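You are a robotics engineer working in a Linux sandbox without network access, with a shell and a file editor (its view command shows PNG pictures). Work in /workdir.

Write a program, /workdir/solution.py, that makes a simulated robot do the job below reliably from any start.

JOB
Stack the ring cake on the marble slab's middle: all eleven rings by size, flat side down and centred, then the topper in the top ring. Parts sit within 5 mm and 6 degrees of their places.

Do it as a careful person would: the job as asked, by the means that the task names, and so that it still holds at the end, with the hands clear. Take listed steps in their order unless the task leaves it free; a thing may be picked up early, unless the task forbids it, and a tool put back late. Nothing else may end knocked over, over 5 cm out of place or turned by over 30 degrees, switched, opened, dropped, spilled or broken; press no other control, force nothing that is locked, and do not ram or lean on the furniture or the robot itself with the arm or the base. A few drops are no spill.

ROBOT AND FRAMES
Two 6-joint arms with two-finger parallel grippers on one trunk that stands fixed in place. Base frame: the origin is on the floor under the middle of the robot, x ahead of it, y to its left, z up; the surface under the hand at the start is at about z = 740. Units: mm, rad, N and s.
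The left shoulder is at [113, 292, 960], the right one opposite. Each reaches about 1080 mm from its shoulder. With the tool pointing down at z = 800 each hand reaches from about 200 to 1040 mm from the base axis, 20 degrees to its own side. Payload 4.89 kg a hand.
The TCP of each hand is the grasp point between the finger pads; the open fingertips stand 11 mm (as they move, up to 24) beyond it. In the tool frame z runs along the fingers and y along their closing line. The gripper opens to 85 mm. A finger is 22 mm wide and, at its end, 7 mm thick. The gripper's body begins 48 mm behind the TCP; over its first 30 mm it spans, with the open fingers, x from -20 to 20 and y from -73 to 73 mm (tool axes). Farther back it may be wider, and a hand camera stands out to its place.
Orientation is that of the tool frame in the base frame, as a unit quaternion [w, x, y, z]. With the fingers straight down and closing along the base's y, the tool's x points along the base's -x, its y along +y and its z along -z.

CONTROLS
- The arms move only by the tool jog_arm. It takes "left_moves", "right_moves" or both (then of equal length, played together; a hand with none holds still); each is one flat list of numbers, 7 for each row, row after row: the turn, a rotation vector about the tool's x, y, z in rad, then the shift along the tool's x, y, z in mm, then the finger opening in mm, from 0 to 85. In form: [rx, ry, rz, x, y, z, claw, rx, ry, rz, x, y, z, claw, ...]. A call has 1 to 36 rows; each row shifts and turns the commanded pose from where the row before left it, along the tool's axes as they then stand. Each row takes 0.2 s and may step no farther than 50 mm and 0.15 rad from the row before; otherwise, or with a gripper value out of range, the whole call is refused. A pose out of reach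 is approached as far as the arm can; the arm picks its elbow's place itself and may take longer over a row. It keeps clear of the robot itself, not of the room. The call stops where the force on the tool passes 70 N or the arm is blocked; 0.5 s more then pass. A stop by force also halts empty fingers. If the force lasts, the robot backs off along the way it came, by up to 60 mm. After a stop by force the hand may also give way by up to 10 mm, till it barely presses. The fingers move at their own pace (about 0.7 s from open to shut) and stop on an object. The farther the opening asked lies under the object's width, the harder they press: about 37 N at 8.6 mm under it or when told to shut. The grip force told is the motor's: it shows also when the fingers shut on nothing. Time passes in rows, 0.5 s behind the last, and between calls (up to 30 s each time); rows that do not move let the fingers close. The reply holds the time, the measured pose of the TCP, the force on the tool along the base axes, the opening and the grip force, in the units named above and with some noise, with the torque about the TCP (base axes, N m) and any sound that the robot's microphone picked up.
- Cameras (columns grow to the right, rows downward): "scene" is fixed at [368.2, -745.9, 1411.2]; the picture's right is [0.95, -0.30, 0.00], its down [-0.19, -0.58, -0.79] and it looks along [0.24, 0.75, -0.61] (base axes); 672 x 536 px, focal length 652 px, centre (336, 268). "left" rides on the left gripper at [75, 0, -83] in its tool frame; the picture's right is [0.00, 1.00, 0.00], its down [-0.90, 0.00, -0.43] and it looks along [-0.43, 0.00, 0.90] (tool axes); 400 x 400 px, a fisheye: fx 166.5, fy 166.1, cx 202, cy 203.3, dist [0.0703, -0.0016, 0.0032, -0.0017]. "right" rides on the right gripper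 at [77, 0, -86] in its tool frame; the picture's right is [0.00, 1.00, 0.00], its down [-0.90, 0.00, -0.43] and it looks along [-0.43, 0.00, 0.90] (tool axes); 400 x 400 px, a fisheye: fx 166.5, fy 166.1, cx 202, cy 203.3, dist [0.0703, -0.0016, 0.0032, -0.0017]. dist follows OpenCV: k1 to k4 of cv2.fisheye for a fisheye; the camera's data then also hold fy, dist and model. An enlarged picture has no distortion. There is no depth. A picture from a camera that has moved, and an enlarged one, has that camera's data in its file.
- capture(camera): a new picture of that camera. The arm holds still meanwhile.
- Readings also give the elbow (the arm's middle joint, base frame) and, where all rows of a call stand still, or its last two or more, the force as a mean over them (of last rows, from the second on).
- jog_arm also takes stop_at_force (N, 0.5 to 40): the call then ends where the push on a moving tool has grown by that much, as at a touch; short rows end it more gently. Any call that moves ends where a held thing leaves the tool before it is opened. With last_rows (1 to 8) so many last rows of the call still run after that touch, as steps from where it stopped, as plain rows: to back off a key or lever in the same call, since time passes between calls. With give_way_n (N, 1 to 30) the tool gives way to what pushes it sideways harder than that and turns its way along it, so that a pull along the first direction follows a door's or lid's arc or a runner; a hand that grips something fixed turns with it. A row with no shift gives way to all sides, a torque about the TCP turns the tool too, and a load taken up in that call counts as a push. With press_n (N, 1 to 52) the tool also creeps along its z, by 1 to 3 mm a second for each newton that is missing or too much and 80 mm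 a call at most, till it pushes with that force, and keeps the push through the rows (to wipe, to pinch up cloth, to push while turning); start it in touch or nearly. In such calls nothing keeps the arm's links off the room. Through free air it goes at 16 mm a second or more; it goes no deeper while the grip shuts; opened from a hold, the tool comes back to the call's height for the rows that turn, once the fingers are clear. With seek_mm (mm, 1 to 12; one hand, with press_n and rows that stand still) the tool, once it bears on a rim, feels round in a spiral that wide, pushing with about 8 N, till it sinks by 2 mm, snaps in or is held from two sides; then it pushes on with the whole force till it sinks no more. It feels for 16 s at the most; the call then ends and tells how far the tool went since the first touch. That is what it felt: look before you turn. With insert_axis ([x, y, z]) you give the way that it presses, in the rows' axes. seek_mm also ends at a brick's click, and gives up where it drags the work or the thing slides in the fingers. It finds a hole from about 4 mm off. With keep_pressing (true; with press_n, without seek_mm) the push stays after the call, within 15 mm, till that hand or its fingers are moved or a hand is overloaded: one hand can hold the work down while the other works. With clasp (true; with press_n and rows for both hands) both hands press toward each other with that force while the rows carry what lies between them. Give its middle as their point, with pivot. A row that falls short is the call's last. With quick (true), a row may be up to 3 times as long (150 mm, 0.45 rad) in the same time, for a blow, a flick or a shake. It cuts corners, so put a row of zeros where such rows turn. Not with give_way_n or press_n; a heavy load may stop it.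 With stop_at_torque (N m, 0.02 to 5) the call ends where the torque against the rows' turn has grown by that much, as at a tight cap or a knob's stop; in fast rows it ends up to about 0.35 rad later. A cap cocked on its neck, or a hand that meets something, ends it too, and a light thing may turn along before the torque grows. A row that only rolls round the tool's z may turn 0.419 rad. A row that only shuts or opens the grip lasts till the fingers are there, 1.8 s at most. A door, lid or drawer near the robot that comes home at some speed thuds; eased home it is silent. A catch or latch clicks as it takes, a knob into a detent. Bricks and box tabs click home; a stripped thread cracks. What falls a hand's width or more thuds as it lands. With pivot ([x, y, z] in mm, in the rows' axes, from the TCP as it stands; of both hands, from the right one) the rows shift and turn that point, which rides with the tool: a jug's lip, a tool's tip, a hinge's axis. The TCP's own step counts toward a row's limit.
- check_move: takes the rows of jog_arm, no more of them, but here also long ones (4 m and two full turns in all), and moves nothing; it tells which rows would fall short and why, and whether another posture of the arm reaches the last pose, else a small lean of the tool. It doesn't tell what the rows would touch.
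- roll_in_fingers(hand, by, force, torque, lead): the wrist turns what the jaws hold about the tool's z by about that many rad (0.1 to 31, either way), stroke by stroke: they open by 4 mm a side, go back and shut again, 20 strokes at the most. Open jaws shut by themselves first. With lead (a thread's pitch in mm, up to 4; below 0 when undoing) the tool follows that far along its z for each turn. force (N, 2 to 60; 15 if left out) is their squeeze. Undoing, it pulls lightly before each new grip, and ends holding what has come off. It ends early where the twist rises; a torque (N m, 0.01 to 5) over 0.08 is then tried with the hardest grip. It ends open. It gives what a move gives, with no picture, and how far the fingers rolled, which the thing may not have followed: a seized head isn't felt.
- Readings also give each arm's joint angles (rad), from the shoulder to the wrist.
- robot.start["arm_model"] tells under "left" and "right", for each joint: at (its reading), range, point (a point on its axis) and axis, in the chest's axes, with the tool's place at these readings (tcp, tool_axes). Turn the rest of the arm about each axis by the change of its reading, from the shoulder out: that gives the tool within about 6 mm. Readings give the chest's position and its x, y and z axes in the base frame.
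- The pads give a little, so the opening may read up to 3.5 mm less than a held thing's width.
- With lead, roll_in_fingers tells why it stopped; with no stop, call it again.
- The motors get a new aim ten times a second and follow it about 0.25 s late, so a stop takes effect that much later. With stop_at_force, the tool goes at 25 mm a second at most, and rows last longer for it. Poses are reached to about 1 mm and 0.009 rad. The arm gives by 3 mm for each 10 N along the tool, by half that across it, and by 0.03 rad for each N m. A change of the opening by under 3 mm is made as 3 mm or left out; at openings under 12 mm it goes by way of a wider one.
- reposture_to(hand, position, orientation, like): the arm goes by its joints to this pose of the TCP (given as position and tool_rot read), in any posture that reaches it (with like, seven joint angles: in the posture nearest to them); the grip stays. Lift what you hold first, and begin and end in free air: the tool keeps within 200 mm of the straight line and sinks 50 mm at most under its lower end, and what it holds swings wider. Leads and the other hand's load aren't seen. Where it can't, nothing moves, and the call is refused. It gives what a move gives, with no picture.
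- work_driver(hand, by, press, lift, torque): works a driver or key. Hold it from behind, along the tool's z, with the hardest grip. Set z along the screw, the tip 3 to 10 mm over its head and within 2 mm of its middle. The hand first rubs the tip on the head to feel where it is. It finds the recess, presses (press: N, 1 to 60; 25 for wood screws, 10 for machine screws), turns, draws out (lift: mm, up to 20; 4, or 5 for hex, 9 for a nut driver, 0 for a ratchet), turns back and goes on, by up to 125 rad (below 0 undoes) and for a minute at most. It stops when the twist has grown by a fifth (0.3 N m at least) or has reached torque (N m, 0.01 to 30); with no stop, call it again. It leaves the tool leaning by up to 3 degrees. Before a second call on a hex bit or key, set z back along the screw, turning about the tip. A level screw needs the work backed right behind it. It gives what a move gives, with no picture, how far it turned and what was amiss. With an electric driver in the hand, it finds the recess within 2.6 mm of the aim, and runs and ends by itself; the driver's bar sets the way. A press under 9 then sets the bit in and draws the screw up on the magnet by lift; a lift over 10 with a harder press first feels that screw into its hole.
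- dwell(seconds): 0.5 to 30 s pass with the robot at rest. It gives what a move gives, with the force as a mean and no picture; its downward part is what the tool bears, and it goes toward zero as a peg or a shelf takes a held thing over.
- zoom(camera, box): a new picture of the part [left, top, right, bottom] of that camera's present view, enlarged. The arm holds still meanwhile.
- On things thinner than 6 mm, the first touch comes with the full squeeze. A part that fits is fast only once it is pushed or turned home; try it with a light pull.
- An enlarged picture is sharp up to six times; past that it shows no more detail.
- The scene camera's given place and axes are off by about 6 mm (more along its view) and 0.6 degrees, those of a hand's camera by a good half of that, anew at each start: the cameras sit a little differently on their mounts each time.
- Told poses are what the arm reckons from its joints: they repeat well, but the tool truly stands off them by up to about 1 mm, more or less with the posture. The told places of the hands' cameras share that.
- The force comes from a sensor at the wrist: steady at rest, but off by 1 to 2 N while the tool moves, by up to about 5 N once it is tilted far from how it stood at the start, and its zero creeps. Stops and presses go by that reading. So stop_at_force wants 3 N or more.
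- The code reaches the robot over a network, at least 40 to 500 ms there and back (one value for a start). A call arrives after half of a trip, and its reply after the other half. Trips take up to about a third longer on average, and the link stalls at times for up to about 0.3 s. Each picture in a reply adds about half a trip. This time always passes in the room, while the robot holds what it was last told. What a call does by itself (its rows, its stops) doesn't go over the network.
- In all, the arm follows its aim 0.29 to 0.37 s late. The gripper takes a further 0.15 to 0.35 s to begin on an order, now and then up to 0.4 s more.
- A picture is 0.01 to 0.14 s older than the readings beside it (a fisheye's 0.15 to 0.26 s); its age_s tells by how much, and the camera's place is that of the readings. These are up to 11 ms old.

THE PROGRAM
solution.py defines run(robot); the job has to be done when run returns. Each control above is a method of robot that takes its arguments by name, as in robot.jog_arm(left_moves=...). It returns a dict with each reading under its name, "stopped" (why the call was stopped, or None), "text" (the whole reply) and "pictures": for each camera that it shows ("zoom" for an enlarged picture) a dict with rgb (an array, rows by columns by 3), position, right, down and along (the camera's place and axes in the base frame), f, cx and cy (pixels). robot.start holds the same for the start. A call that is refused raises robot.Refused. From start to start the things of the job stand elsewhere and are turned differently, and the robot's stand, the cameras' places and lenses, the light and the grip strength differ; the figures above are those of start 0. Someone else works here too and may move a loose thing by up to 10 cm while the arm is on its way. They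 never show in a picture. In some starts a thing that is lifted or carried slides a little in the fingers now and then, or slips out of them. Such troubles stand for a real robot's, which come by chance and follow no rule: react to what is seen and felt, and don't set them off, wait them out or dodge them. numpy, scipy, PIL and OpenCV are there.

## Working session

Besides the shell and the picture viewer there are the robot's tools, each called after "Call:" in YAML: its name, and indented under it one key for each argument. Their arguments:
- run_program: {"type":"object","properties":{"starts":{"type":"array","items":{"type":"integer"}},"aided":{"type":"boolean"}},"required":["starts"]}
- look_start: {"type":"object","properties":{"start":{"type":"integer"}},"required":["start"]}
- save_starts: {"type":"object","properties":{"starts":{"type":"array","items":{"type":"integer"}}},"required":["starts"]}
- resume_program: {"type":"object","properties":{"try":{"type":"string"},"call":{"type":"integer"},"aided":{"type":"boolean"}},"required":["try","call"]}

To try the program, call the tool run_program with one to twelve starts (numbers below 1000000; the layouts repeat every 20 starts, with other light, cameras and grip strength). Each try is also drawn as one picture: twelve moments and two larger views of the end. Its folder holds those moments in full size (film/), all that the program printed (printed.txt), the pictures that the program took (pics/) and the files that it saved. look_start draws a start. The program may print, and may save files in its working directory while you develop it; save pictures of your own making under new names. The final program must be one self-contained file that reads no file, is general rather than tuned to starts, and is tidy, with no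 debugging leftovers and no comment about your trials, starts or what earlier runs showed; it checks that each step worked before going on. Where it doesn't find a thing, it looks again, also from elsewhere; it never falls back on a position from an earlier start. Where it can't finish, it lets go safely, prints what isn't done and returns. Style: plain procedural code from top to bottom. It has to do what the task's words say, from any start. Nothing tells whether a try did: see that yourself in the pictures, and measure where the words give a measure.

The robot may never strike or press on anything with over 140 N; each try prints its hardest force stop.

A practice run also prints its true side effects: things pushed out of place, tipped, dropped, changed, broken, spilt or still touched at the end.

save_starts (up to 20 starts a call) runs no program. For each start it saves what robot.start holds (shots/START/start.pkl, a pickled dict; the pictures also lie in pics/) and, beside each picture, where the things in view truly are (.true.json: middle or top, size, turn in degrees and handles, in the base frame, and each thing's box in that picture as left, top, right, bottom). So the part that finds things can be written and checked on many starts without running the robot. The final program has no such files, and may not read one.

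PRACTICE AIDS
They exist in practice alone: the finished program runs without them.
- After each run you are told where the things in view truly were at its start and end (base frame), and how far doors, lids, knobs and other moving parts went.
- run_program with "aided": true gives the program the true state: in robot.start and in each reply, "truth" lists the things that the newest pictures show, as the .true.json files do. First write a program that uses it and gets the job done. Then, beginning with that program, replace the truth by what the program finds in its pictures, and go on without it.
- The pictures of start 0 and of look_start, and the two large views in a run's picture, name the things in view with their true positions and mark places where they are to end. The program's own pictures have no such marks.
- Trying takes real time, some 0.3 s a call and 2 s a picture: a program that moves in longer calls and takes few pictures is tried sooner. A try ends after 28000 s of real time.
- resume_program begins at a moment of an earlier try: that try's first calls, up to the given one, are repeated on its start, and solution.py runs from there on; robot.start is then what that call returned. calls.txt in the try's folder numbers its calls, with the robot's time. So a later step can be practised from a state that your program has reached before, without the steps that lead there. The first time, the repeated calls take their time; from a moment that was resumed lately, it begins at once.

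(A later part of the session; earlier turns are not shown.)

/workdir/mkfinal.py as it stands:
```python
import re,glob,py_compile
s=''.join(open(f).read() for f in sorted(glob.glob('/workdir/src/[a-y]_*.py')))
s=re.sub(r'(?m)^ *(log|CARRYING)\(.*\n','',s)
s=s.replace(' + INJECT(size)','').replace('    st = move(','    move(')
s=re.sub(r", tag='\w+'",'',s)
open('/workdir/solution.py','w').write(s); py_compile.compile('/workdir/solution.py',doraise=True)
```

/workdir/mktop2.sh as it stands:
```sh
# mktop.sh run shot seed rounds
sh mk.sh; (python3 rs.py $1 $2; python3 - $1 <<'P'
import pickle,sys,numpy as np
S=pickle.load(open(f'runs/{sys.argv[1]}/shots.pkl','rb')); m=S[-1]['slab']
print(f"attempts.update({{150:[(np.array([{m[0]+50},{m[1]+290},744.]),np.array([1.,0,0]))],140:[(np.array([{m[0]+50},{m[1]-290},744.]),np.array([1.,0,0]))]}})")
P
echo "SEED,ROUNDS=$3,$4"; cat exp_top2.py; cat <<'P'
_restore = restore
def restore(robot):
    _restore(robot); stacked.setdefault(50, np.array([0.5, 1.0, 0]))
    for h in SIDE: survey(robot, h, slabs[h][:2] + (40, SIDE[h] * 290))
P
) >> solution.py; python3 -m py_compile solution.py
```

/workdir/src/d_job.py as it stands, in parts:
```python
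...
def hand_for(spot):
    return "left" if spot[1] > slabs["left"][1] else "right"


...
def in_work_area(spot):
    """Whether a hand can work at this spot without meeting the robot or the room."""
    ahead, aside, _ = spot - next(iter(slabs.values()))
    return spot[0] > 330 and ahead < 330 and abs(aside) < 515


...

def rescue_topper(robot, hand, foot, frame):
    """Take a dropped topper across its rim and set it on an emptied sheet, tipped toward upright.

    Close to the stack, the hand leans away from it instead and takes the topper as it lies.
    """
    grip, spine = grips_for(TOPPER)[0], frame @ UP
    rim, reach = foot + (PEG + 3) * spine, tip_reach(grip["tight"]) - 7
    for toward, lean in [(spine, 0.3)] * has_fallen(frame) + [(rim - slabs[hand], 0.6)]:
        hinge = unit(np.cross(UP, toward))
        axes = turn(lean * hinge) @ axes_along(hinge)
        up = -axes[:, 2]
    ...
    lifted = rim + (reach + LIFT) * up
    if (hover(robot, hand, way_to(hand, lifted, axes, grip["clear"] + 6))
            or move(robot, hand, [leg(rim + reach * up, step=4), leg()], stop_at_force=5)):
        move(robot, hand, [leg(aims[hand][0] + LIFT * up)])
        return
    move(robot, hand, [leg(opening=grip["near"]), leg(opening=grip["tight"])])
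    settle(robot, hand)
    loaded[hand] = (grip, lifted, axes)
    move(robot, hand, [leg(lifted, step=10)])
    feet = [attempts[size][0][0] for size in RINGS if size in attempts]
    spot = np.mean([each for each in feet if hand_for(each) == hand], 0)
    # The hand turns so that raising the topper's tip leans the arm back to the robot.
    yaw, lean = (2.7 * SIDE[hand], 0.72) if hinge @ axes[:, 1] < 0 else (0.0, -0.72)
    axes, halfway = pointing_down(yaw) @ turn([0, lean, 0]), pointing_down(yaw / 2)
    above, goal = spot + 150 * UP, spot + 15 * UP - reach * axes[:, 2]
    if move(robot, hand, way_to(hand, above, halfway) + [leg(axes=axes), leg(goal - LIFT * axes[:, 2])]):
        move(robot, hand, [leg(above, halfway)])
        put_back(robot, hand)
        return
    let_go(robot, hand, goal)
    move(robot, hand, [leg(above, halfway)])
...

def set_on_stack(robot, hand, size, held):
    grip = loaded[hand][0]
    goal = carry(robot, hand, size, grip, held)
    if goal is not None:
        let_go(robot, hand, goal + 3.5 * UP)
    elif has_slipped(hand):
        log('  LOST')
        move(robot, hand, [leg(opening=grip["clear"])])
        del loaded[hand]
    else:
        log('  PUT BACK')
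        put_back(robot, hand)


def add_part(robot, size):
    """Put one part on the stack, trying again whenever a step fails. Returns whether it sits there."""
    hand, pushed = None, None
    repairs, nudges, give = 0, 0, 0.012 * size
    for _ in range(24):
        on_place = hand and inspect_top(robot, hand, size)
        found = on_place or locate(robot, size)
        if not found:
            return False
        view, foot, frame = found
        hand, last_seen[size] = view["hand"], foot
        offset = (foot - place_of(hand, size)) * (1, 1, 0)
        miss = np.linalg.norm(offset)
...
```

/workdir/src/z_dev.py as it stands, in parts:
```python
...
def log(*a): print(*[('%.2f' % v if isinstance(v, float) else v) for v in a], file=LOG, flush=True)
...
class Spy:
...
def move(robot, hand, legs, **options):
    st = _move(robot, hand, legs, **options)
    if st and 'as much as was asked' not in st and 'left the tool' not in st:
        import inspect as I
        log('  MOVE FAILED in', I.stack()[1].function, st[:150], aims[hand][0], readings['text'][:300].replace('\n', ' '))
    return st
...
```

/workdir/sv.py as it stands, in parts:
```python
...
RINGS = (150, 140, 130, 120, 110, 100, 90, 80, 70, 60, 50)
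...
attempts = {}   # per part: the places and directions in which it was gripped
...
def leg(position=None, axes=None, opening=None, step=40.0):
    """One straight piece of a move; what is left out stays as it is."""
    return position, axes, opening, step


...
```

```bash
cd /workdir; python3 - <<'P'
s=open('src/d_job.py').read()
old=s[s.index('def rescue_topper'):s.index('def set_on_stack')]
s=s.replace(old,open('/tmp/new_rescue.txt').read())
s=s.replace("    repairs, nudges, give = 0, 0, 0.012 * size\n","    repairs, nudges, setbacks, give = 0, 0, 0, 0.012 * size\n")
s=s.replace("""            rescue_topper(robot, hand, foot, frame)
            hand = None
""","""            setbacks += not rescue_topper(robot, hand, foot, frame)
            if setbacks > 3:
                return False
            hand = None
""")
open('src/d_job.py','w').write(s)
P
diff src_old9/d_job.py src/d_job.py; sh mktop2.sh 092_start210 138 2 6; tail -5 solution.py
```

```text
451c451,452
<     Close to the stack, the hand leans away from it instead and takes the topper as it lies.
---
>     The hand leans toward the topper's tip where the arm has room for that. Close to the stack, it
>     leans away from the stack instead. Returns whether the arm made all these moves.
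455c456,458
<     for toward, lean in [(spine, 0.3)] * has_fallen(frame) + [(rim - slabs[hand], 0.6)]:
---
>     beyond = rim + 250 * spine
>     lean = 0.3 if in_work_area(beyond) and beyond[0] < 950 else 0.0
>     for toward, lean in [(spine, lean)] * has_fallen(frame) + [(rim - slabs[hand], 0.6)]:
461c464
<     lifted = rim + (reach + LIFT) * up
---
>     lifted, start = rim + (reach + LIFT) * up, aims[hand][:2]
464,465c467,468
<         move(robot, hand, [leg(aims[hand][0] + LIFT * up)])
<         return
---
>         move(robot, hand, way_to(hand, *start))
>         return False
479c482
<         return
---
>         return False
482a486
>     return True
502c506
<     repairs, nudges, give = 0, 0, 0.012 * size
---
>     repairs, nudges, setbacks, give = 0, 0, 0, 0.012 * size
526c530,532
<             rescue_topper(robot, hand, foot, frame)
---
>             setbacks += not rescue_topper(robot, hand, foot, frame)
>             if setbacks > 3:
>                 return False
        if not ok: break
_restore = restore
def restore(robot):
    _restore(robot); stacked.setdefault(50, np.array([0.5, 1.0, 0]))
    for h in SIDE: survey(robot, h, slabs[h][:2] + (40, SIDE[h] * 290))
```

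Call:
resume_program:
  try: "092_start210"
  call: 377
  aided: true

```text
start 210: the program ran to its end; ended at 3339 s after 967 calls; force stops 1, the hardest at 70 N; side effects: none; picture: runs/115_start210/film.png
truly, at the start (base frame, mm): marble cake slab middle [733.0, 70.0, 749.0], turned -93.0 degrees; cake ring middle [837.0, 442.0, 752.0], turned 92.0 degrees; cake ring middle [848.0, -271.0, 752.0], turned 130.0 degrees; cake ring middle [719.0, 307.0, 752.0], turned 172.0 degrees; cake ring middle [718.0, -131.0, 752.0], turned -150.0 degrees; cake ring middle [864.0, -121.0, 752.0], turned -110.0 degrees; cake ring middle [883.0, 279.0, 752.0], turned 27.0 degrees; cake ring middle [713.0, -305.0, 752.0], turned -30.0 degrees; cake ring middle [690.0, 466.0, 752.0], turned 12.0 degrees; cake ring middle [837.0, 442.0, 752.0], turned 52.0 degrees; cake ring middle [848.0, -271.0, 752.0], turned 90.0 degrees; cake ring middle [719.0, 307.0, 752.0], turned 132.0 degrees; chocolate topper middle [663.0, -221.0, 765.0], turned 90.0 degrees; grey baking sheet middle [782.0, 379.0, 744.0], turned -88.0 degrees; black baking sheet middle [788.0, -205.0, 744.0], turned -90.0 degrees
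truly, at the end (base frame, mm): marble cake slab middle [733.0, 70.0, 749.0], turned -93.0 degrees; cake ring middle [734.0, 70.0, 766.0], turned 92.0 degrees; cake ring middle [733.0, 71.0, 782.0], turned 131.0 degrees; cake ring middle [734.0, 71.0, 798.0], turned 172.0 degrees; cake ring middle [733.0, 71.0, 814.0], turned -150.0 degrees; cake ring middle [732.0, 70.0, 830.0], turned -110.0 degrees; cake ring middle [735.0, 70.0, 846.0], turned 26.0 degrees; cake ring middle [731.0, 71.0, 862.0], turned -30.0 degrees; cake ring middle [736.0, 70.0, 878.0], turned 12.0 degrees; cake ring middle [735.0, 70.0, 894.0], turned 52.0 degrees; cake ring middle [731.0, 70.0, 910.0], turned 90.0 degrees; cake ring middle [734.0, 71.0, 926.0], turned 154.0 degrees; chocolate topper middle [797.0, 362.0, 761.0], turned -146.0 degrees; grey baking sheet middle [782.0, 379.0, 744.0], turned -88.0 degrees; black baking sheet middle [788.0, -205.0, 744.0], turned -90.0 degrees
dropped from [  -6.8 -262.7 -202.3] 36 [  28. -310.   13.] y35 t138
   True after 418 s 36 [  1.   1. 194.] y32 t0; 50 [  1.   1. 177.] y134 t0
dropped from [  -6.8  262.7 -202.3] 36 [ 26. 309.  13.] y-165 t138
   True after 415 s 36 [  2.   1. 194.] y21 t0; 50 [  1.   2. 177.] y133 t0
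dropped from [-101.8  -67.7 -208.3] 36 [-169.  -92.    9.] y177 t138
   True after 419 s 36 [  0.   0. 194.] y-175 t0; 50 [  1.   1. 177.] y154 t0
dropped from [-101.8   67.7 -208.3] 36 [-168.   86.    9.] y-35 t138
   False after 1075 s 36 [ 64. 292.  12.] y-146 t102; 50 [  1.   1. 177.] y154 t0
The cake is stacked.
Not stacked: the topper
```

```bash
cd /workdir; awk '/== round 3/{p=1} p' runs/115_start210/log.txt | sed 's/clock:.*//' | cut -c1-200 | head -120; grep -c FAILED runs/115_start210/log.txt; grep FAILED runs/115_start210/log.txt | sed 's/clock:.*//' | cut -c1-220 | head -12
```

```text
== round 3
  view_stack [-0.4  0.1  0. ] 1.00 err [ 0.8 -0.1]
  seat [-0.4 -0.7  0.7] tilt 0.0 wider -0.4 share 0.82 off [0. 0.] z [922.0, 965.0] tilt 0
  last around dir 80 ph 8 [ 0.3 -0.6  0. ] share 0.92 err [ 1.2 -0.4]
  floor False 11.00
  settle w35.7 F3.9
  settle w35.7 F3.3
  lifted None w35.7 F3.7
  held true [ 1.1  0.6 14.9] tilt 0 size [36.0, 36.0, 43.0] expected [ 0.   0.  33.9]
  is_held share 0.86
  inspect rest 0.43 138.42 err [ 33.3 -10.   -0.6] tt 138
  inspect: nothing at [ 587.3 -354.3  744. ]
  MOVE FAILED in hover the pose was not reached [ 918.1  237.8 1003.8] 
  inspect: nothing at [927.8 154.2 744. ]
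  inspect: nothing at [ 657.2 -344.2  744. ]
  MOVE FAILED in hover the pose was not reached [ 933.6 -362.1 1002.5] 
  inspect: nothing at [ 921.8 -359.9  784. ]
  inspect: nothing at [ 347.2 -255.5  744. ]
  inspect rest 0.93 138.75 err [-0.4  0.3 -0.8] tt 138
  STAND UP
  settle w35.3 F1.8
  down stopped in row 11 (left hand): the force on the tool changed by as much as was asked; the commanded pose now lies on the row's line, as far along as the tool got [-0.9  0.6  0.9] [0.2, -1.7, -1
  inspect rest 0.90 102.05 err [ 1.2 -0.4 -1.6] tt 102
  STAND UP
  settle w35.3 F2.2
  down None [0. 0. 0.] [0.0, -1.1, 2.2] w35.3 F2.1
  inspect rest 0.88 102.66 err [ 1.6 -0.  -0.6] tt 102
  STAND UP
  settle w35.3 F2.7
  down None [0. 0. 0.] [0.5, -1.0, 3.1] w35.3 F4.0
  inspect rest 0.86 102.68 err [ 1.8 -0.3 -0.7] tt 102
  STAND UP
  settle w35.3 F2.7
  down None [0. 0. 0.] [0.4, -1.6, 3.2] w35.3 F3.4
  inspect rest 0.87 102.77 err [ 1.8 -0.9 -0.7] tt 102
  STAND UP
  settle w35.3 F1.4
  down None [0. 0. 0.] [0.5, -1.6, 1.6] w35.3 F2.4
  inspect rest 0.88 101.81 err [ 1.5  0.  -0.4] tt 102
  STAND UP
  settle w35.3 F2.5
  down None [0. 0. 0.] [0.8, -1.9, 2.0] w35.3 F2.8
  inspect rest 0.88 102.09 err [ 1.8 -0.4 -1.5] tt 102
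  STAND UP
  settle w35.3 F3.1
  down None [0. 0. 0.] [0.3, -1.2, 3.5] w35.3 F3.2
  inspect rest 0.86 102.09 err [ 2.2  0.2 -1.8] tt 102
  STAND UP
  settle w35.3 F2.5
  down None [0. 0. 0.] [1.1, -1.1, 1.6] w35.3 F2.4
  inspect rest 0.87 101.88 err [ 2.3  0.6 -1.7] tt 102
  STAND UP
  settle w35.3 F3.0
  down None [0. 0. 0.] [0.7, -1.6, 1.5] w35.3 F2.5
  inspect rest 0.87 102.39 err [ 1.9 -0.  -1.1] tt 102
  STAND UP
  settle w35.3 F2.0
  down None [0. 0. 0.] [1.1, -1.9, 1.9] w35.3 F2.5
  inspect rest 0.88 101.99 err [ 2.1  0.1 -0.8] tt 102
  STAND UP
  settle w35.3 F2.5
  down None [0. 0. 0.] [0.3, -1.2, -0.5] w43.8 F0.1
  inspect rest 0.86 101.93 err [ 1.9 -0.  -0.6] tt 102
  STAND UP
  settle w35.3 F2.7
  down None [0. 0. 0.] [-0.5, -1.2, 3.0] w35.3 F3.1
  inspect rest 0.87 102.89 err [ 1.8 -0.3 -0.6] tt 102
  STAND UP
  settle w35.3 F3.3
  down None [0. 0. 0.] [0.0, -0.6, 2.9] w35.3 F3.2
  inspect rest 0.87 102.20 err [ 1.9 -0.1 -1.2] tt 102
  STAND UP
  settle w35.3 F2.4
  down None [0. 0. 0.] [-0.3, -1.4, 1.4] w35.3 F1.7
  inspect rest 0.88 102.29 err [ 2.1 -0.5 -1.2] tt 102
  STAND UP
  settle w35.3 F3.2
  down None [0. 0. 0.] [0.1, -1.3, 3.1] w35.3 F3.0
  inspect rest 0.87 102.02 err [ 2.  -0.5 -0.8] tt 102
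  STAND UP
  settle w35.3 F3.1
  down None [0. 0. 0.] [0.2, -2.1, 2.8] w35.3 F3.4
  inspect rest 0.88 102.15 err [ 2.  -0.4 -0.8] tt 102
  STAND UP
  settle w35.3 F1.4
  down None [0. 0. 0.] [0.4, -0.7, 1.8] w35.3 F3.0
  inspect rest 0.88 102.36 err [ 2.1 -0.4 -0.5] tt 102
  STAND UP
  settle w35.7 F3.4
  down None [0. 0. 0.] [0.2, -2.8, 2.8] w35.3 F2.9
  inspect rest 0.87 101.89 err [ 2.  -0.3 -1.5] tt 102
  STAND UP
  settle w35.3 F1.4
  down None [0. 0. 0.] [0.6, -1.2, 2.4] w34.6 F27.7
  inspect rest 0.87 102.13 err [ 1.4  0.6 -1.7] tt 102
  STAND UP
  settle w35.3 F1.5
  down None [0. 0. 0.] [0.8, -1.1, 1.5] w35.3 F1.8
  inspect rest 0.87 102.60 err [ 1.7  0.4 -1.2] tt 102
  STAND UP
  settle w35.7 F3.0
  down None [0. 0. 0.] [0.5, -0.3, 2.5] w35.7 F3.7
  inspect rest 0.87 103.96 err [ 2.1 -0.7 -1.3] tt 102
  STAND UP
  settle w35.3 F2.7
  down None [0. 0. 0.] [0.2, -0.7, 2.7] w35.3 F3.7
  inspect rest 0.86 102.68 err [ 2.1 -0.6 -0.5] tt 102
  STAND UP
  settle w35.3 F2.8
  down None [0. 0. 0.] [0.3, -1.3, 1.7] w35.3 F3.5
  inspect rest 0.86 101.92 err [ 1.4  0.6 -0.5] tt 102
  STAND UP
  settle w35.3 F1.7
  down None [0. 0. 0.] [0.0, -1.5, -0.9] w34.3 F1.6
clock 3339.30 pictures 244
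2
  MOVE FAILED in hover the pose was not reached [ 918.1  237.8 1003.8] 
  MOVE FAILED in hover the pose was not reached [ 933.6 -362.1 1002.5] 
```

```bash
cd /workdir; grep -n "stopped\|limit" runs/115_start210/log.txt | sed 's/clock:.*//' | sed 's/the commanded pose now lies on the row.s line, as far along as the tool got//' | cut -c1-220 | head -20; grep -v "^ *[0-9]* [0-9.]* s \(jog_arm\|zoom\|dwell\|capture\)$" runs/115_start210/calls.txt | head; awk '/== round 3/{p=0} /== round 0/{p=1} p' runs/115_start210/log.txt | grep "round\|inspect rest\|down" | sed 's/stopped in row \([0-9]*\).*got/TOUCH/' | cut -c1-120; cat runs/115_start210/printed.txt | tail -5
```

```text
98:  down stopped in row 11 (left hand): the force on the tool changed by as much as was asked;  [ 1.6 -0.3  0.6] [1.1, -0.9, -0.1] w44.1 F0.1
186:  down stopped in row 11 (left hand): the force on the tool changed by as much as was asked;  [-0.9  0.6  0.9] [0.2, -1.7, -1.1] w35.3 F1.8
== round 0
  inspect rest 0.99 0.41 err [-0.9 -0.4  1.7] tt 0
  last around dir 90 ph 0 [0.7 0.2 0. ] share 0.65 err [-0.3 -0.6]
  inspect rest 0.41 137.92 err [-22.7  23.7   1.9] tt 138
  inspect rest 0.80 138.13 err [-1.  -1.3 -1.2] tt 138
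  down None [0. 0. 0.] [-1.7, -0.5, 1.6] w34.3 F0.0
  inspect rest 0.98 101.89 err [-0.1 -2.   0.2] tt 102
  down None [0. 0. 0.] [-2.0, -1.6, 4.2] w35.3 F2.3
  inspect rest 0.98 102.08 err [-1.2 -0.6  0.6] tt 102
  down None [0. 0. 0.] [-2.2, -1.2, 4.5] w35.3 F3.6
  inspect rest 0.98 102.05 err [-0.7 -0.8 -0.4] tt 102
  down None [0. 0. 0.] [-1.6, -0.7, 1.6] w33.9 F0.1
  inspect rest 0.97 101.98 err [ 0.1 -1.  -0.1] tt 102
  down None [0. 0. 0.] [-2.3, 0.0, 4.3] w35.3 F3.8
  inspect rest 0.98 102.24 err [-0.8 -1.3  0. ] tt 102
  down None [0. 0. 0.] [-1.8, -0.2, 3.2] w35.3 F2.3
  inspect rest 1.00 53.04 err [-0.5 -0.7  0.7] tt 53
  down None [0. 0. 0.] [-2.3, -0.6, 4.0] w35.7 F2.7
  inspect rest 0.99 0.36 err [-1.  -1.5  2. ] tt 0
  last around dir -115 ph -11 [0.1 0.7 0. ] share 0.78 err [-0.3 -0.3]
  down None [0. 0. 0.] [-1.0, -0.6, -0.2] w35.7 F2.8
== round 1
  last around dir 90 ph -10 [ 0.2 -0.7  0. ] share 0.93 err [ 0.8 -1. ]
  inspect rest 0.26 53.06 err [ -45.3 -340.3   47.3] tt 138
  inspect rest 0.37 0.34 err [-15.3 -25.9   6.2] tt 138
  inspect rest 0.69 137.42 err [ 1.6  1.  -1. ] tt 138
  down None [0. 0. 0.] [0.4, -0.1, 2.6] w35.3 F3.5
  inspect rest 0.87 101.86 err [ 1.5 -0.5 -0.3] tt 102
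  down None [0. 0. 0.] [0.1, -1.5, 2.3] w35.3 F3.3
  inspect rest 0.89 101.96 err [ 2.3 -0.6 -1.7] tt 102
  down None [0. 0. 0.] [0.2, -0.9, 2.1] w35.3 F2.9
  inspect rest 0.87 102.83 err [ 1.8 -0.8 -0.2] tt 102
  down None [0. 0. 0.] [0.4, -1.1, 3.2] w35.3 F3.4
  inspect rest 0.87 102.16 err [ 1.5  0.2 -1.4] tt 102
  down None [0. 0. 0.] [0.5, -1.1, 2.5] w35.3 F2.6
  inspect rest 0.87 102.03 err [ 1.6  0.4 -1.9] tt 102
  down None [0. 0. 0.] [0.4, -0.3, 0.3] w35.3 F2.8
  inspect rest 0.93 52.53 err [ 1.6 -0.3 -1.1] tt 53
  down TOUCH [ 1.6 -0.3  0.6] [1.1, -0.9, -0.1] w44.1 F0.1
  inspect rest 0.92 0.30 err [0.8 0.3 1.3] tt 0
  last around dir -115 ph -2 [-0.3 -0.8  0. ] share 0.82 err [ 0.3 -0.7]
  down None [0. 0. 0.] [0.2, 0.5, -0.5] w35.3 F2.8
== round 2
  last around dir 85 ph -4 [0.8 0.1 0. ] share 0.90 err [-0.  -0.1]
  inspect rest 0.41 137.82 err [32.6 10.4 -0.9] tt 138
  inspect rest 0.45 101.47 err [20.9  8.9 -1.6] tt 138
  inspect rest 0.23 102.19 err [ 296.  -266.9   -1.1] tt 138
  inspect rest 0.95 138.18 err [-1.2 -0.7 -0.9] tt 138
  down None [0. 0. 0.] [-0.8, -0.2, 0.8] w42.3 F0.1
  inspect rest 0.97 102.04 err [-0.2 -0.5  0.2] tt 102
  down None [0. 0. 0.] [-1.8, 0.0, 4.7] w35.3 F3.1
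  inspect rest 0.98 101.95 err [-1.3 -0.7  0.2] tt 102
  down None [0. 0. 0.] [-2.6, -0.9, 4.2] w35.3 F3.1
  inspect rest 0.98 102.04 err [-0.9 -0.6 -0.5] tt 102
  down None [0. 0. 0.] [-1.9, -1.2, 2.0] w35.3 F2.4
  inspect rest 0.98 102.01 err [-1.3 -0.9 -0.2] tt 102
  down None [0. 0. 0.] [-1.7, -0.4, 2.6] w35.3 F2.9
  inspect rest 0.99 53.05 err [-0.5 -0.4 -0.6] tt 53
  down None [0. 0. 0.] [-1.8, -1.4, 2.1] w35.3 F2.0
  inspect rest 0.99 0.19 err [-0.7 -0.2  1.8] tt 0
  last around dir -115 ph -8 [0.1 0.5 0. ] share 0.78 err [-0.8  0.2]
  down None [0. 0. 0.] [-1.0, -0.7, -0.9] w35.7 F2.0
   True after 419 s 36 [  0.   0. 194.] y-175 t0; 50 [  1.   1. 177.] y154 t0
dropped from [-101.8   67.7 -208.3] 36 [-168.   86.    9.] y-35 t138
   False after 1075 s 36 [ 64. 292.  12.] y-146 t102; 50 [  1.   1. 177.] y154 t0
The cake is stacked.
Not stacked: the topper
```

View /workdir/runs/115_start210/film.png

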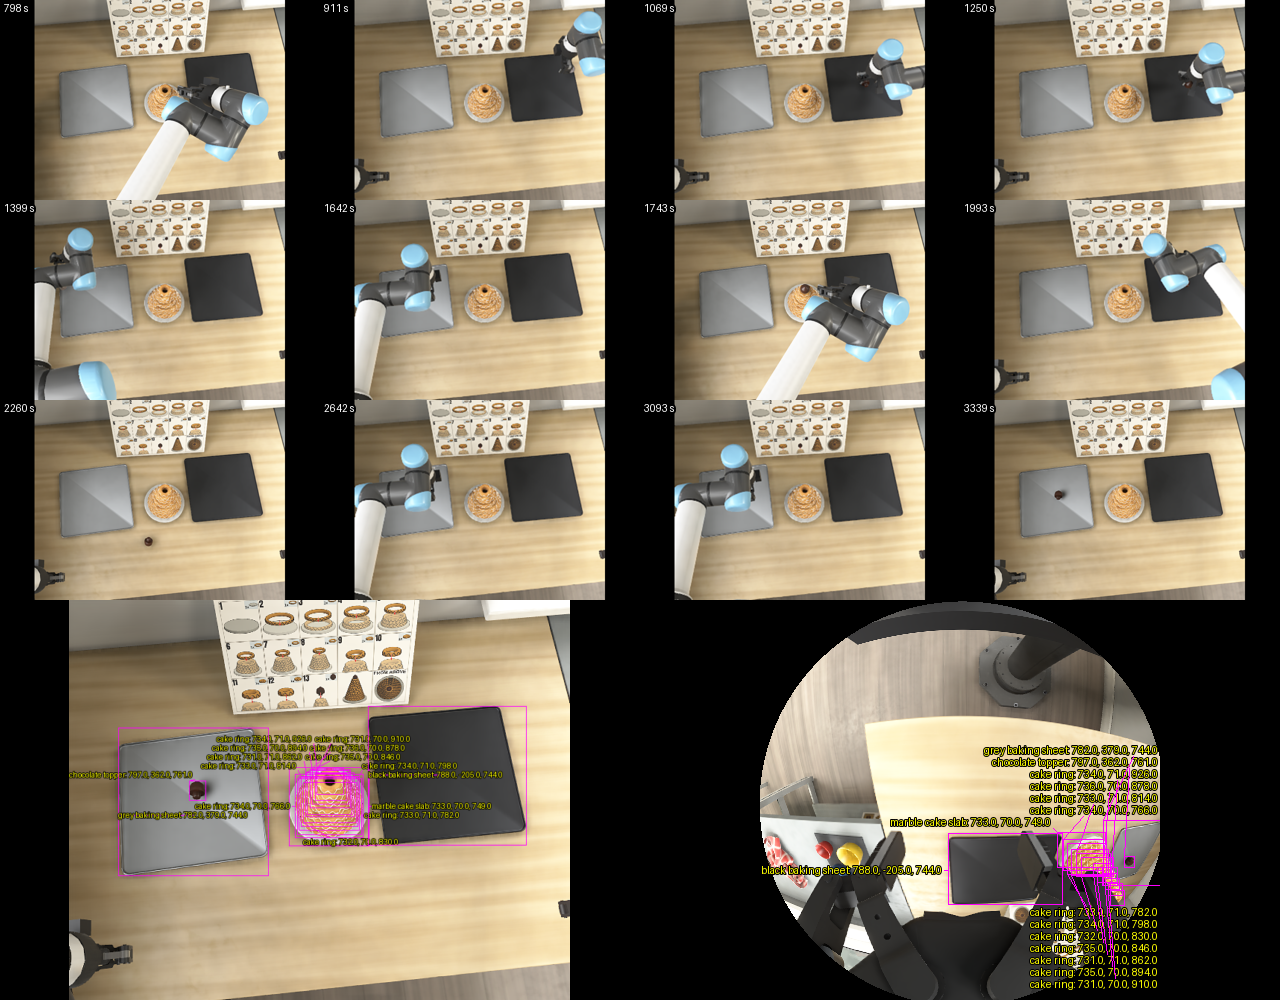

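```bash
cd /workdir; python3 - <<'P'
s=open('src/d_job.py').read()
s=s.replace('''    The hand leans toward the topper's tip where the arm has room for that. Close to the stack, it
    leans away from the stack instead. Returns whether the arm made all these moves.
''','''    Mid-sheet, where the arm has room, the hand starts leaning toward the topper's tip. Close to
    the stack, it leans away from that instead. Returns whether the arm made all these moves.
''')
s=s.replace('''    beyond = rim + 250 * spine
    lean = 0.3 if in_work_area(beyond) and beyond[0] < 950 else 0.0
''','''    feet = [attempts[size][0][0] for size in RINGS if size in attempts]
    spot = np.mean([each for each in feet if hand_for(each) == hand], 0)
    lean = 0.3 if np.linalg.norm((rim - spot)[:2]) < 70 else 0.0
''')
s=s.replace('''    move(robot, hand, [leg(lifted, step=10)])
    feet = [attempts[size][0][0] for size in RINGS if size in attempts]
    spot = np.mean([each for each in feet if hand_for(each) == hand], 0)
''','''    move(robot, hand, [leg(lifted, step=10)])
''')
open('src/d_job.py','w').write(s)
z=open('src/z_dev.py').read()
if 'ANYSTOP' not in z:
    z+='''
_spy_jog = Spy.jog_arm
def spy_jog2(self, **kw):
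    r = _spy_jog(self, **kw)
    if r['stopped'] and ('limit' in r['stopped'] or 'limit' in r['text']) or 'passed' in r['text']: log('  ANYSTOP', r['clock'], r['stopped'], r['text'][-300:].replace('\\n', ' '))
    return r
Spy.jog_arm = spy_jog2
def spy_dwell(self, **kw):
    r = self.robot.dwell(**kw)
    if r['stopped']: log('  ANYSTOP dwell', r['clock'], r['stopped'])
    return r
Spy.dwell = spy_dwell
'''
    open('src/z_dev.py','w').write(z)
P
sed -n '/^def rescue_topper/,/^def set_on_stack/p' src/d_job.py; sh mktop2.sh 092_start210 138 2 2
```

```text
def rescue_topper(robot, hand, foot, frame):
    """Take a dropped topper across its rim and set it on an emptied sheet, tipped toward upright.

    Mid-sheet, where the arm has room, the hand starts leaning toward the topper's tip. Close to
    the stack, it leans away from that instead. Returns whether the arm made all these moves.
    """
    grip, spine = grips_for(TOPPER)[0], frame @ UP
    rim, reach = foot + (PEG + 3) * spine, tip_reach(grip["tight"]) - 7
    feet = [attempts[size][0][0] for size in RINGS if size in attempts]
    spot = np.mean([each for each in feet if hand_for(each) == hand], 0)
    lean = 0.3 if np.linalg.norm((rim - spot)[:2]) < 70 else 0.0
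    for toward, lean in [(spine, lean)] * has_fallen(frame) + [(rim - slabs[hand], 0.6)]:
        hinge = unit(np.cross(UP, toward))
        axes = turn(lean * hinge) @ axes_along(hinge)
        up = -axes[:, 2]
        if stack_clearance(hand, rim + reach * up, axes) > 25:
            break
    lifted, start = rim + (reach + LIFT) * up, aims[hand][:2]
    if (hover(robot, hand, way_to(hand, lifted, axes, grip["clear"] + 6))
            or move(robot, hand, [leg(rim + reach * up, step=4), leg()], stop_at_force=5)):
        move(robot, hand, way_to(hand, *start))
        return False
    move(robot, hand, [leg(opening=grip["near"]), leg(opening=grip["tight"])])
    settle(robot, hand)
    loaded[hand] = (grip, lifted, axes)
    move(robot, hand, [leg(lifted, step=10)])
    # The hand turns so that raising the topper's tip leans the arm back to the robot.
    yaw, lean = (2.7 * SIDE[hand], 0.72) if hinge @ axes[:, 1] < 0 else (0.0, -0.72)
    axes, halfway = pointing_down(yaw) @ turn([0, lean, 0]), pointing_down(yaw / 2)
    above, goal = spot + 150 * UP, spot + 15 * UP - reach * axes[:, 2]
    if move(robot, hand, way_to(hand, above, halfway) + [leg(axes=axes), leg(goal - LIFT * axes[:, 2])]):
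        move(robot, hand, [leg(above, halfway)])
        put_back(robot, hand)
        return False
    let_go(robot, hand, goal)
    move(robot, hand, [leg(above, halfway)])
    last_seen[TOPPER] = spot
    return True


def set_on_stack(robot, hand, size, held):
```

Call:
resume_program:
  try: "092_start210"
  call: 377
  aided: true

```text
start 210: the program ran to its end; ended at 1626 s after 321 calls; force stops 0; side effects: none; picture: runs/116_start210/film.png
truly, at the start (base frame, mm): marble cake slab middle [733.0, 70.0, 749.0], turned -93.0 degrees; cake ring middle [837.0, 442.0, 752.0], turned 92.0 degrees; cake ring middle [848.0, -271.0, 752.0], turned 130.0 degrees; cake ring middle [719.0, 307.0, 752.0], turned 172.0 degrees; cake ring middle [718.0, -131.0, 752.0], turned -150.0 degrees; cake ring middle [864.0, -121.0, 752.0], turned -110.0 degrees; cake ring middle [883.0, 279.0, 752.0], turned 27.0 degrees; cake ring middle [713.0, -305.0, 752.0], turned -30.0 degrees; cake ring middle [690.0, 466.0, 752.0], turned 12.0 degrees; cake ring middle [837.0, 442.0, 752.0], turned 52.0 degrees; cake ring middle [848.0, -271.0, 752.0], turned 90.0 degrees; cake ring middle [719.0, 307.0, 752.0], turned 132.0 degrees; chocolate topper middle [663.0, -221.0, 765.0], turned 90.0 degrees; grey baking sheet middle [782.0, 379.0, 744.0], turned -88.0 degrees; black baking sheet middle [788.0, -205.0, 744.0], turned -90.0 degrees
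truly, at the end (base frame, mm): marble cake slab middle [733.0, 70.0, 749.0], turned -93.0 degrees; cake ring middle [734.0, 70.0, 766.0], turned 92.0 degrees; cake ring middle [733.0, 71.0, 782.0], turned 131.0 degrees; cake ring middle [734.0, 71.0, 798.0], turned 172.0 degrees; cake ring middle [733.0, 71.0, 814.0], turned -150.0 degrees; cake ring middle [732.0, 70.0, 830.0], turned -110.0 degrees; cake ring middle [735.0, 70.0, 846.0], turned 26.0 degrees; cake ring middle [731.0, 71.0, 862.0], turned -30.0 degrees; cake ring middle [735.0, 70.0, 878.0], turned 12.0 degrees; cake ring middle [734.0, 70.0, 894.0], turned 52.0 degrees; cake ring middle [731.0, 70.0, 910.0], turned 89.0 degrees; cake ring middle [734.0, 71.0, 926.0], turned 134.0 degrees; chocolate topper middle [734.0, 71.0, 943.0], turned 101.0 degrees; black baking sheet middle [788.0, -205.0, 744.0], turned -90.0 degrees
dropped from [  -6.8 -262.7 -202.3] 36 [  26. -308.   13.] y32 t138
   True after 439 s 36 [  1.   1. 194.] y96 t0; 50 [  1.   1. 177.] y134 t0
dropped from [  -6.8  262.7 -202.3] 36 [ 30. 304.  13.] y134 t138
   True after 270 s 36 [  1.   1. 194.] y101 t0; 50 [  1.   1. 177.] y134 t0
The cake is stacked.
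```

```bash
cd /workdir; cp final_v1.py solution.py; grep "round\|inspect rest\|down\|ANYSTOP\|FAILED" runs/116_start210/log.txt | sed 's/stopped in row \([0-9]*\).*tool got/TOUCH/; s/clock:.*//' | cut -c1-200 | head -70
```

```text
== round 0
  inspect rest 0.98 0.28 err [-0.4 -0.2  1.9] tt 0
  last around dir 90 ph 0 [0.7 0.6 0. ] share 0.74 err [-0.2 -0.1]
  inspect rest 0.41 137.39 err [-14.6  13.1   7.6] tt 138
  inspect rest 0.41 137.96 err [-13.1  10.3   0.3] tt 138
  inspect rest 0.80 138.13 err [-0.2 -1.7 -1.7] tt 138
  down None [0. 0. 0.] [-2.0, -0.4, 4.2] w35.3 F2.4
  inspect rest 0.97 102.13 err [ 0.1 -0.8 -0.2] tt 102
  down None [0. 0. 0.] [-1.0, -0.6, 3.7] w35.3 F2.9
  inspect rest 0.98 101.99 err [-0.4 -0.2  0.2] tt 102
  down None [0. 0. 0.] [-1.3, -0.2, 2.5] w35.3 F2.7
  inspect rest 0.98 102.10 err [-0.4 -1.3 -0.1] tt 102
  down None [0. 0. 0.] [-1.1, -0.2, 2.9] w35.3 F2.9
  inspect rest 0.98 101.92 err [-0.2 -0.8 -0.5] tt 102
  down None [0. 0. 0.] [-1.4, -0.2, 2.7] w35.3 F2.1
  inspect rest 0.97 102.01 err [-0.9 -1.3  1. ] tt 102
  down None [0. 0. 0.] [-1.0, -0.3, 3.1] w35.3 F2.7
  inspect rest 1.00 53.06 err [-0.7 -0.7  0.2] tt 53
  down None [0. 0. 0.] [-1.0, -0.4, 2.9] w35.3 F1.7
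  inspect rest 0.99 0.32 err [-0.8 -0.7  2. ] tt 0
  last around dir -115 ph -10 [-0.5  0.9  0. ] share 0.78 err [-1.1  0.4]
  down None [0. 0. 0.] [-1.3, -0.6, -0.1] w35.7 F3.3
== round 1
  last around dir 90 ph -6 [ 0.3 -0.7  0. ] share 0.91 err [ 0.6 -0.5]
  inspect rest 0.26 137.60 err [ -56.1 -328.2   47.3] tt 138
  inspect rest 0.39 0.33 err [-19.2 -21.7   5.1] tt 138
  inspect rest 0.38 0.25 err [-20.4 -22.1   5.7] tt 138
  inspect rest 0.74 138.06 err [ 1.   0.7 -1. ] tt 138
  down None [0. 0. 0.] [-0.7, -1.3, 2.4] w35.3 F3.2
  inspect rest 0.88 102.09 err [ 1.1 -0.6 -0.9] tt 102
  down None [0. 0. 0.] [1.3, -1.6, 2.1] w35.3 F2.2
  inspect rest 0.92 52.68 err [ 1.3 -0.4 -1. ] tt 53
  down None [0. 0. 0.] [-0.2, -1.7, 1.9] w35.3 F2.8
  inspect rest 0.91 1.21 err [0.7 0.2 1.8] tt 0
  last around dir -115 ph 9 [ 0.1 -0.8  0. ] share 0.83 err [ 0.7 -0.6]
  down None [0. 0. 0.] [0.7, 0.5, -0.1] w35.7 F3.3
```

```bash
cd /workdir; python3 mkfinal.py; cp solution.py final_v2.py; diff final_v1.py final_v2.py; grep -n "log(\|INJECT\|TRUTH\|truth\|open(\|pickle" solution.py; python3 -m pyflakes solution.py 2>/dev/null; awk 'length>110' solution.py | wc -l
```

```text
631c631
<     return spot[0] > 330 and ahead < 330 and abs(aside) < 470
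---
>     return spot[0] > 330 and ahead < 330 and abs(aside) < 515
672c672
<             return (view, foot, frame) if score > 0.72 else None
---
>             return (view, foot, frame) if score > 0.6 else None
980c980,981
<     Close to the stack, the hand leans away from it instead and takes the topper as it lies.
---
>     Mid-sheet, where the arm has room, the hand starts leaning toward the topper's tip. Close to
>     the stack, it leans away from that instead. Returns whether the arm made all these moves.
984c985,988
<     for toward, lean in [(spine, 0.3)] * has_fallen(frame) + [(rim - slabs[hand], 0.6)]:
---
>     feet = [attempts[size][0][0] for size in RINGS if size in attempts]
>     spot = np.mean([each for each in feet if hand_for(each) == hand], 0)
>     lean = 0.3 if np.linalg.norm((rim - spot)[:2]) < 70 else 0.0
>     for toward, lean in [(spine, lean)] * has_fallen(frame) + [(rim - slabs[hand], 0.6)]:
990,992c994
<     else:
<         return
<     lifted = rim + (reach + LIFT) * up
---
>     lifted, start = rim + (reach + LIFT) * up, aims[hand][:2]
995,996c997,998
<         move(robot, hand, [leg(aims[hand][0] + LIFT * up)])
<         return
---
>         move(robot, hand, way_to(hand, *start))
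>         return False
1000,1005d1001
<     feet = [attempts[size][0][0] for size in RINGS if size in attempts]
<     last_seen[TOPPER] = np.mean([spot for spot in feet if hand_for(spot) == hand], 0)
<     # Either way the arm leans to free room: to its own side, or back to the robot.
<     yaw, lean = (1.5 * SIDE[hand], 0.72) if hinge @ axes[:, 1] < 0 else (0.0, -0.72)
<     axes = pointing_down(yaw) @ turn([0, lean, 0])
<     goal = last_seen[TOPPER] + 15 * UP - reach * axes[:, 2]
1007c1003,1008
<     if move(robot, hand, way_to(hand, goal - LIFT * axes[:, 2], axes)):
---
>     # The hand turns so that raising the topper's tip leans the arm back to the robot.
>     yaw, lean = (2.7 * SIDE[hand], 0.72) if hinge @ axes[:, 1] < 0 else (0.0, -0.72)
>     axes, halfway = pointing_down(yaw) @ turn([0, lean, 0]), pointing_down(yaw / 2)
>     above, goal = spot + 150 * UP, spot + 15 * UP - reach * axes[:, 2]
>     if move(robot, hand, way_to(hand, above, halfway) + [leg(axes=axes), leg(goal - LIFT * axes[:, 2])]):
>         move(robot, hand, [leg(above, halfway)])
1009,1010c1010,1014
<     else:
<         let_go(robot, hand, goal)
---
>         return False
>     let_go(robot, hand, goal)
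>     move(robot, hand, [leg(above, halfway)])
>     last_seen[TOPPER] = spot
>     return True
1028c1032
<     repairs, nudges, give = 0, 0, 0.012 * size
---
>     repairs, nudges, setbacks, give = 0, 0, 0, 0.012 * size
1051c1055,1057
<             rescue_topper(robot, hand, foot, frame)
---
>             setbacks += not rescue_topper(robot, hand, foot, frame)
>             if setbacks > 3:
>                 return False
174:    view["light"] = np.log(total)
0
```

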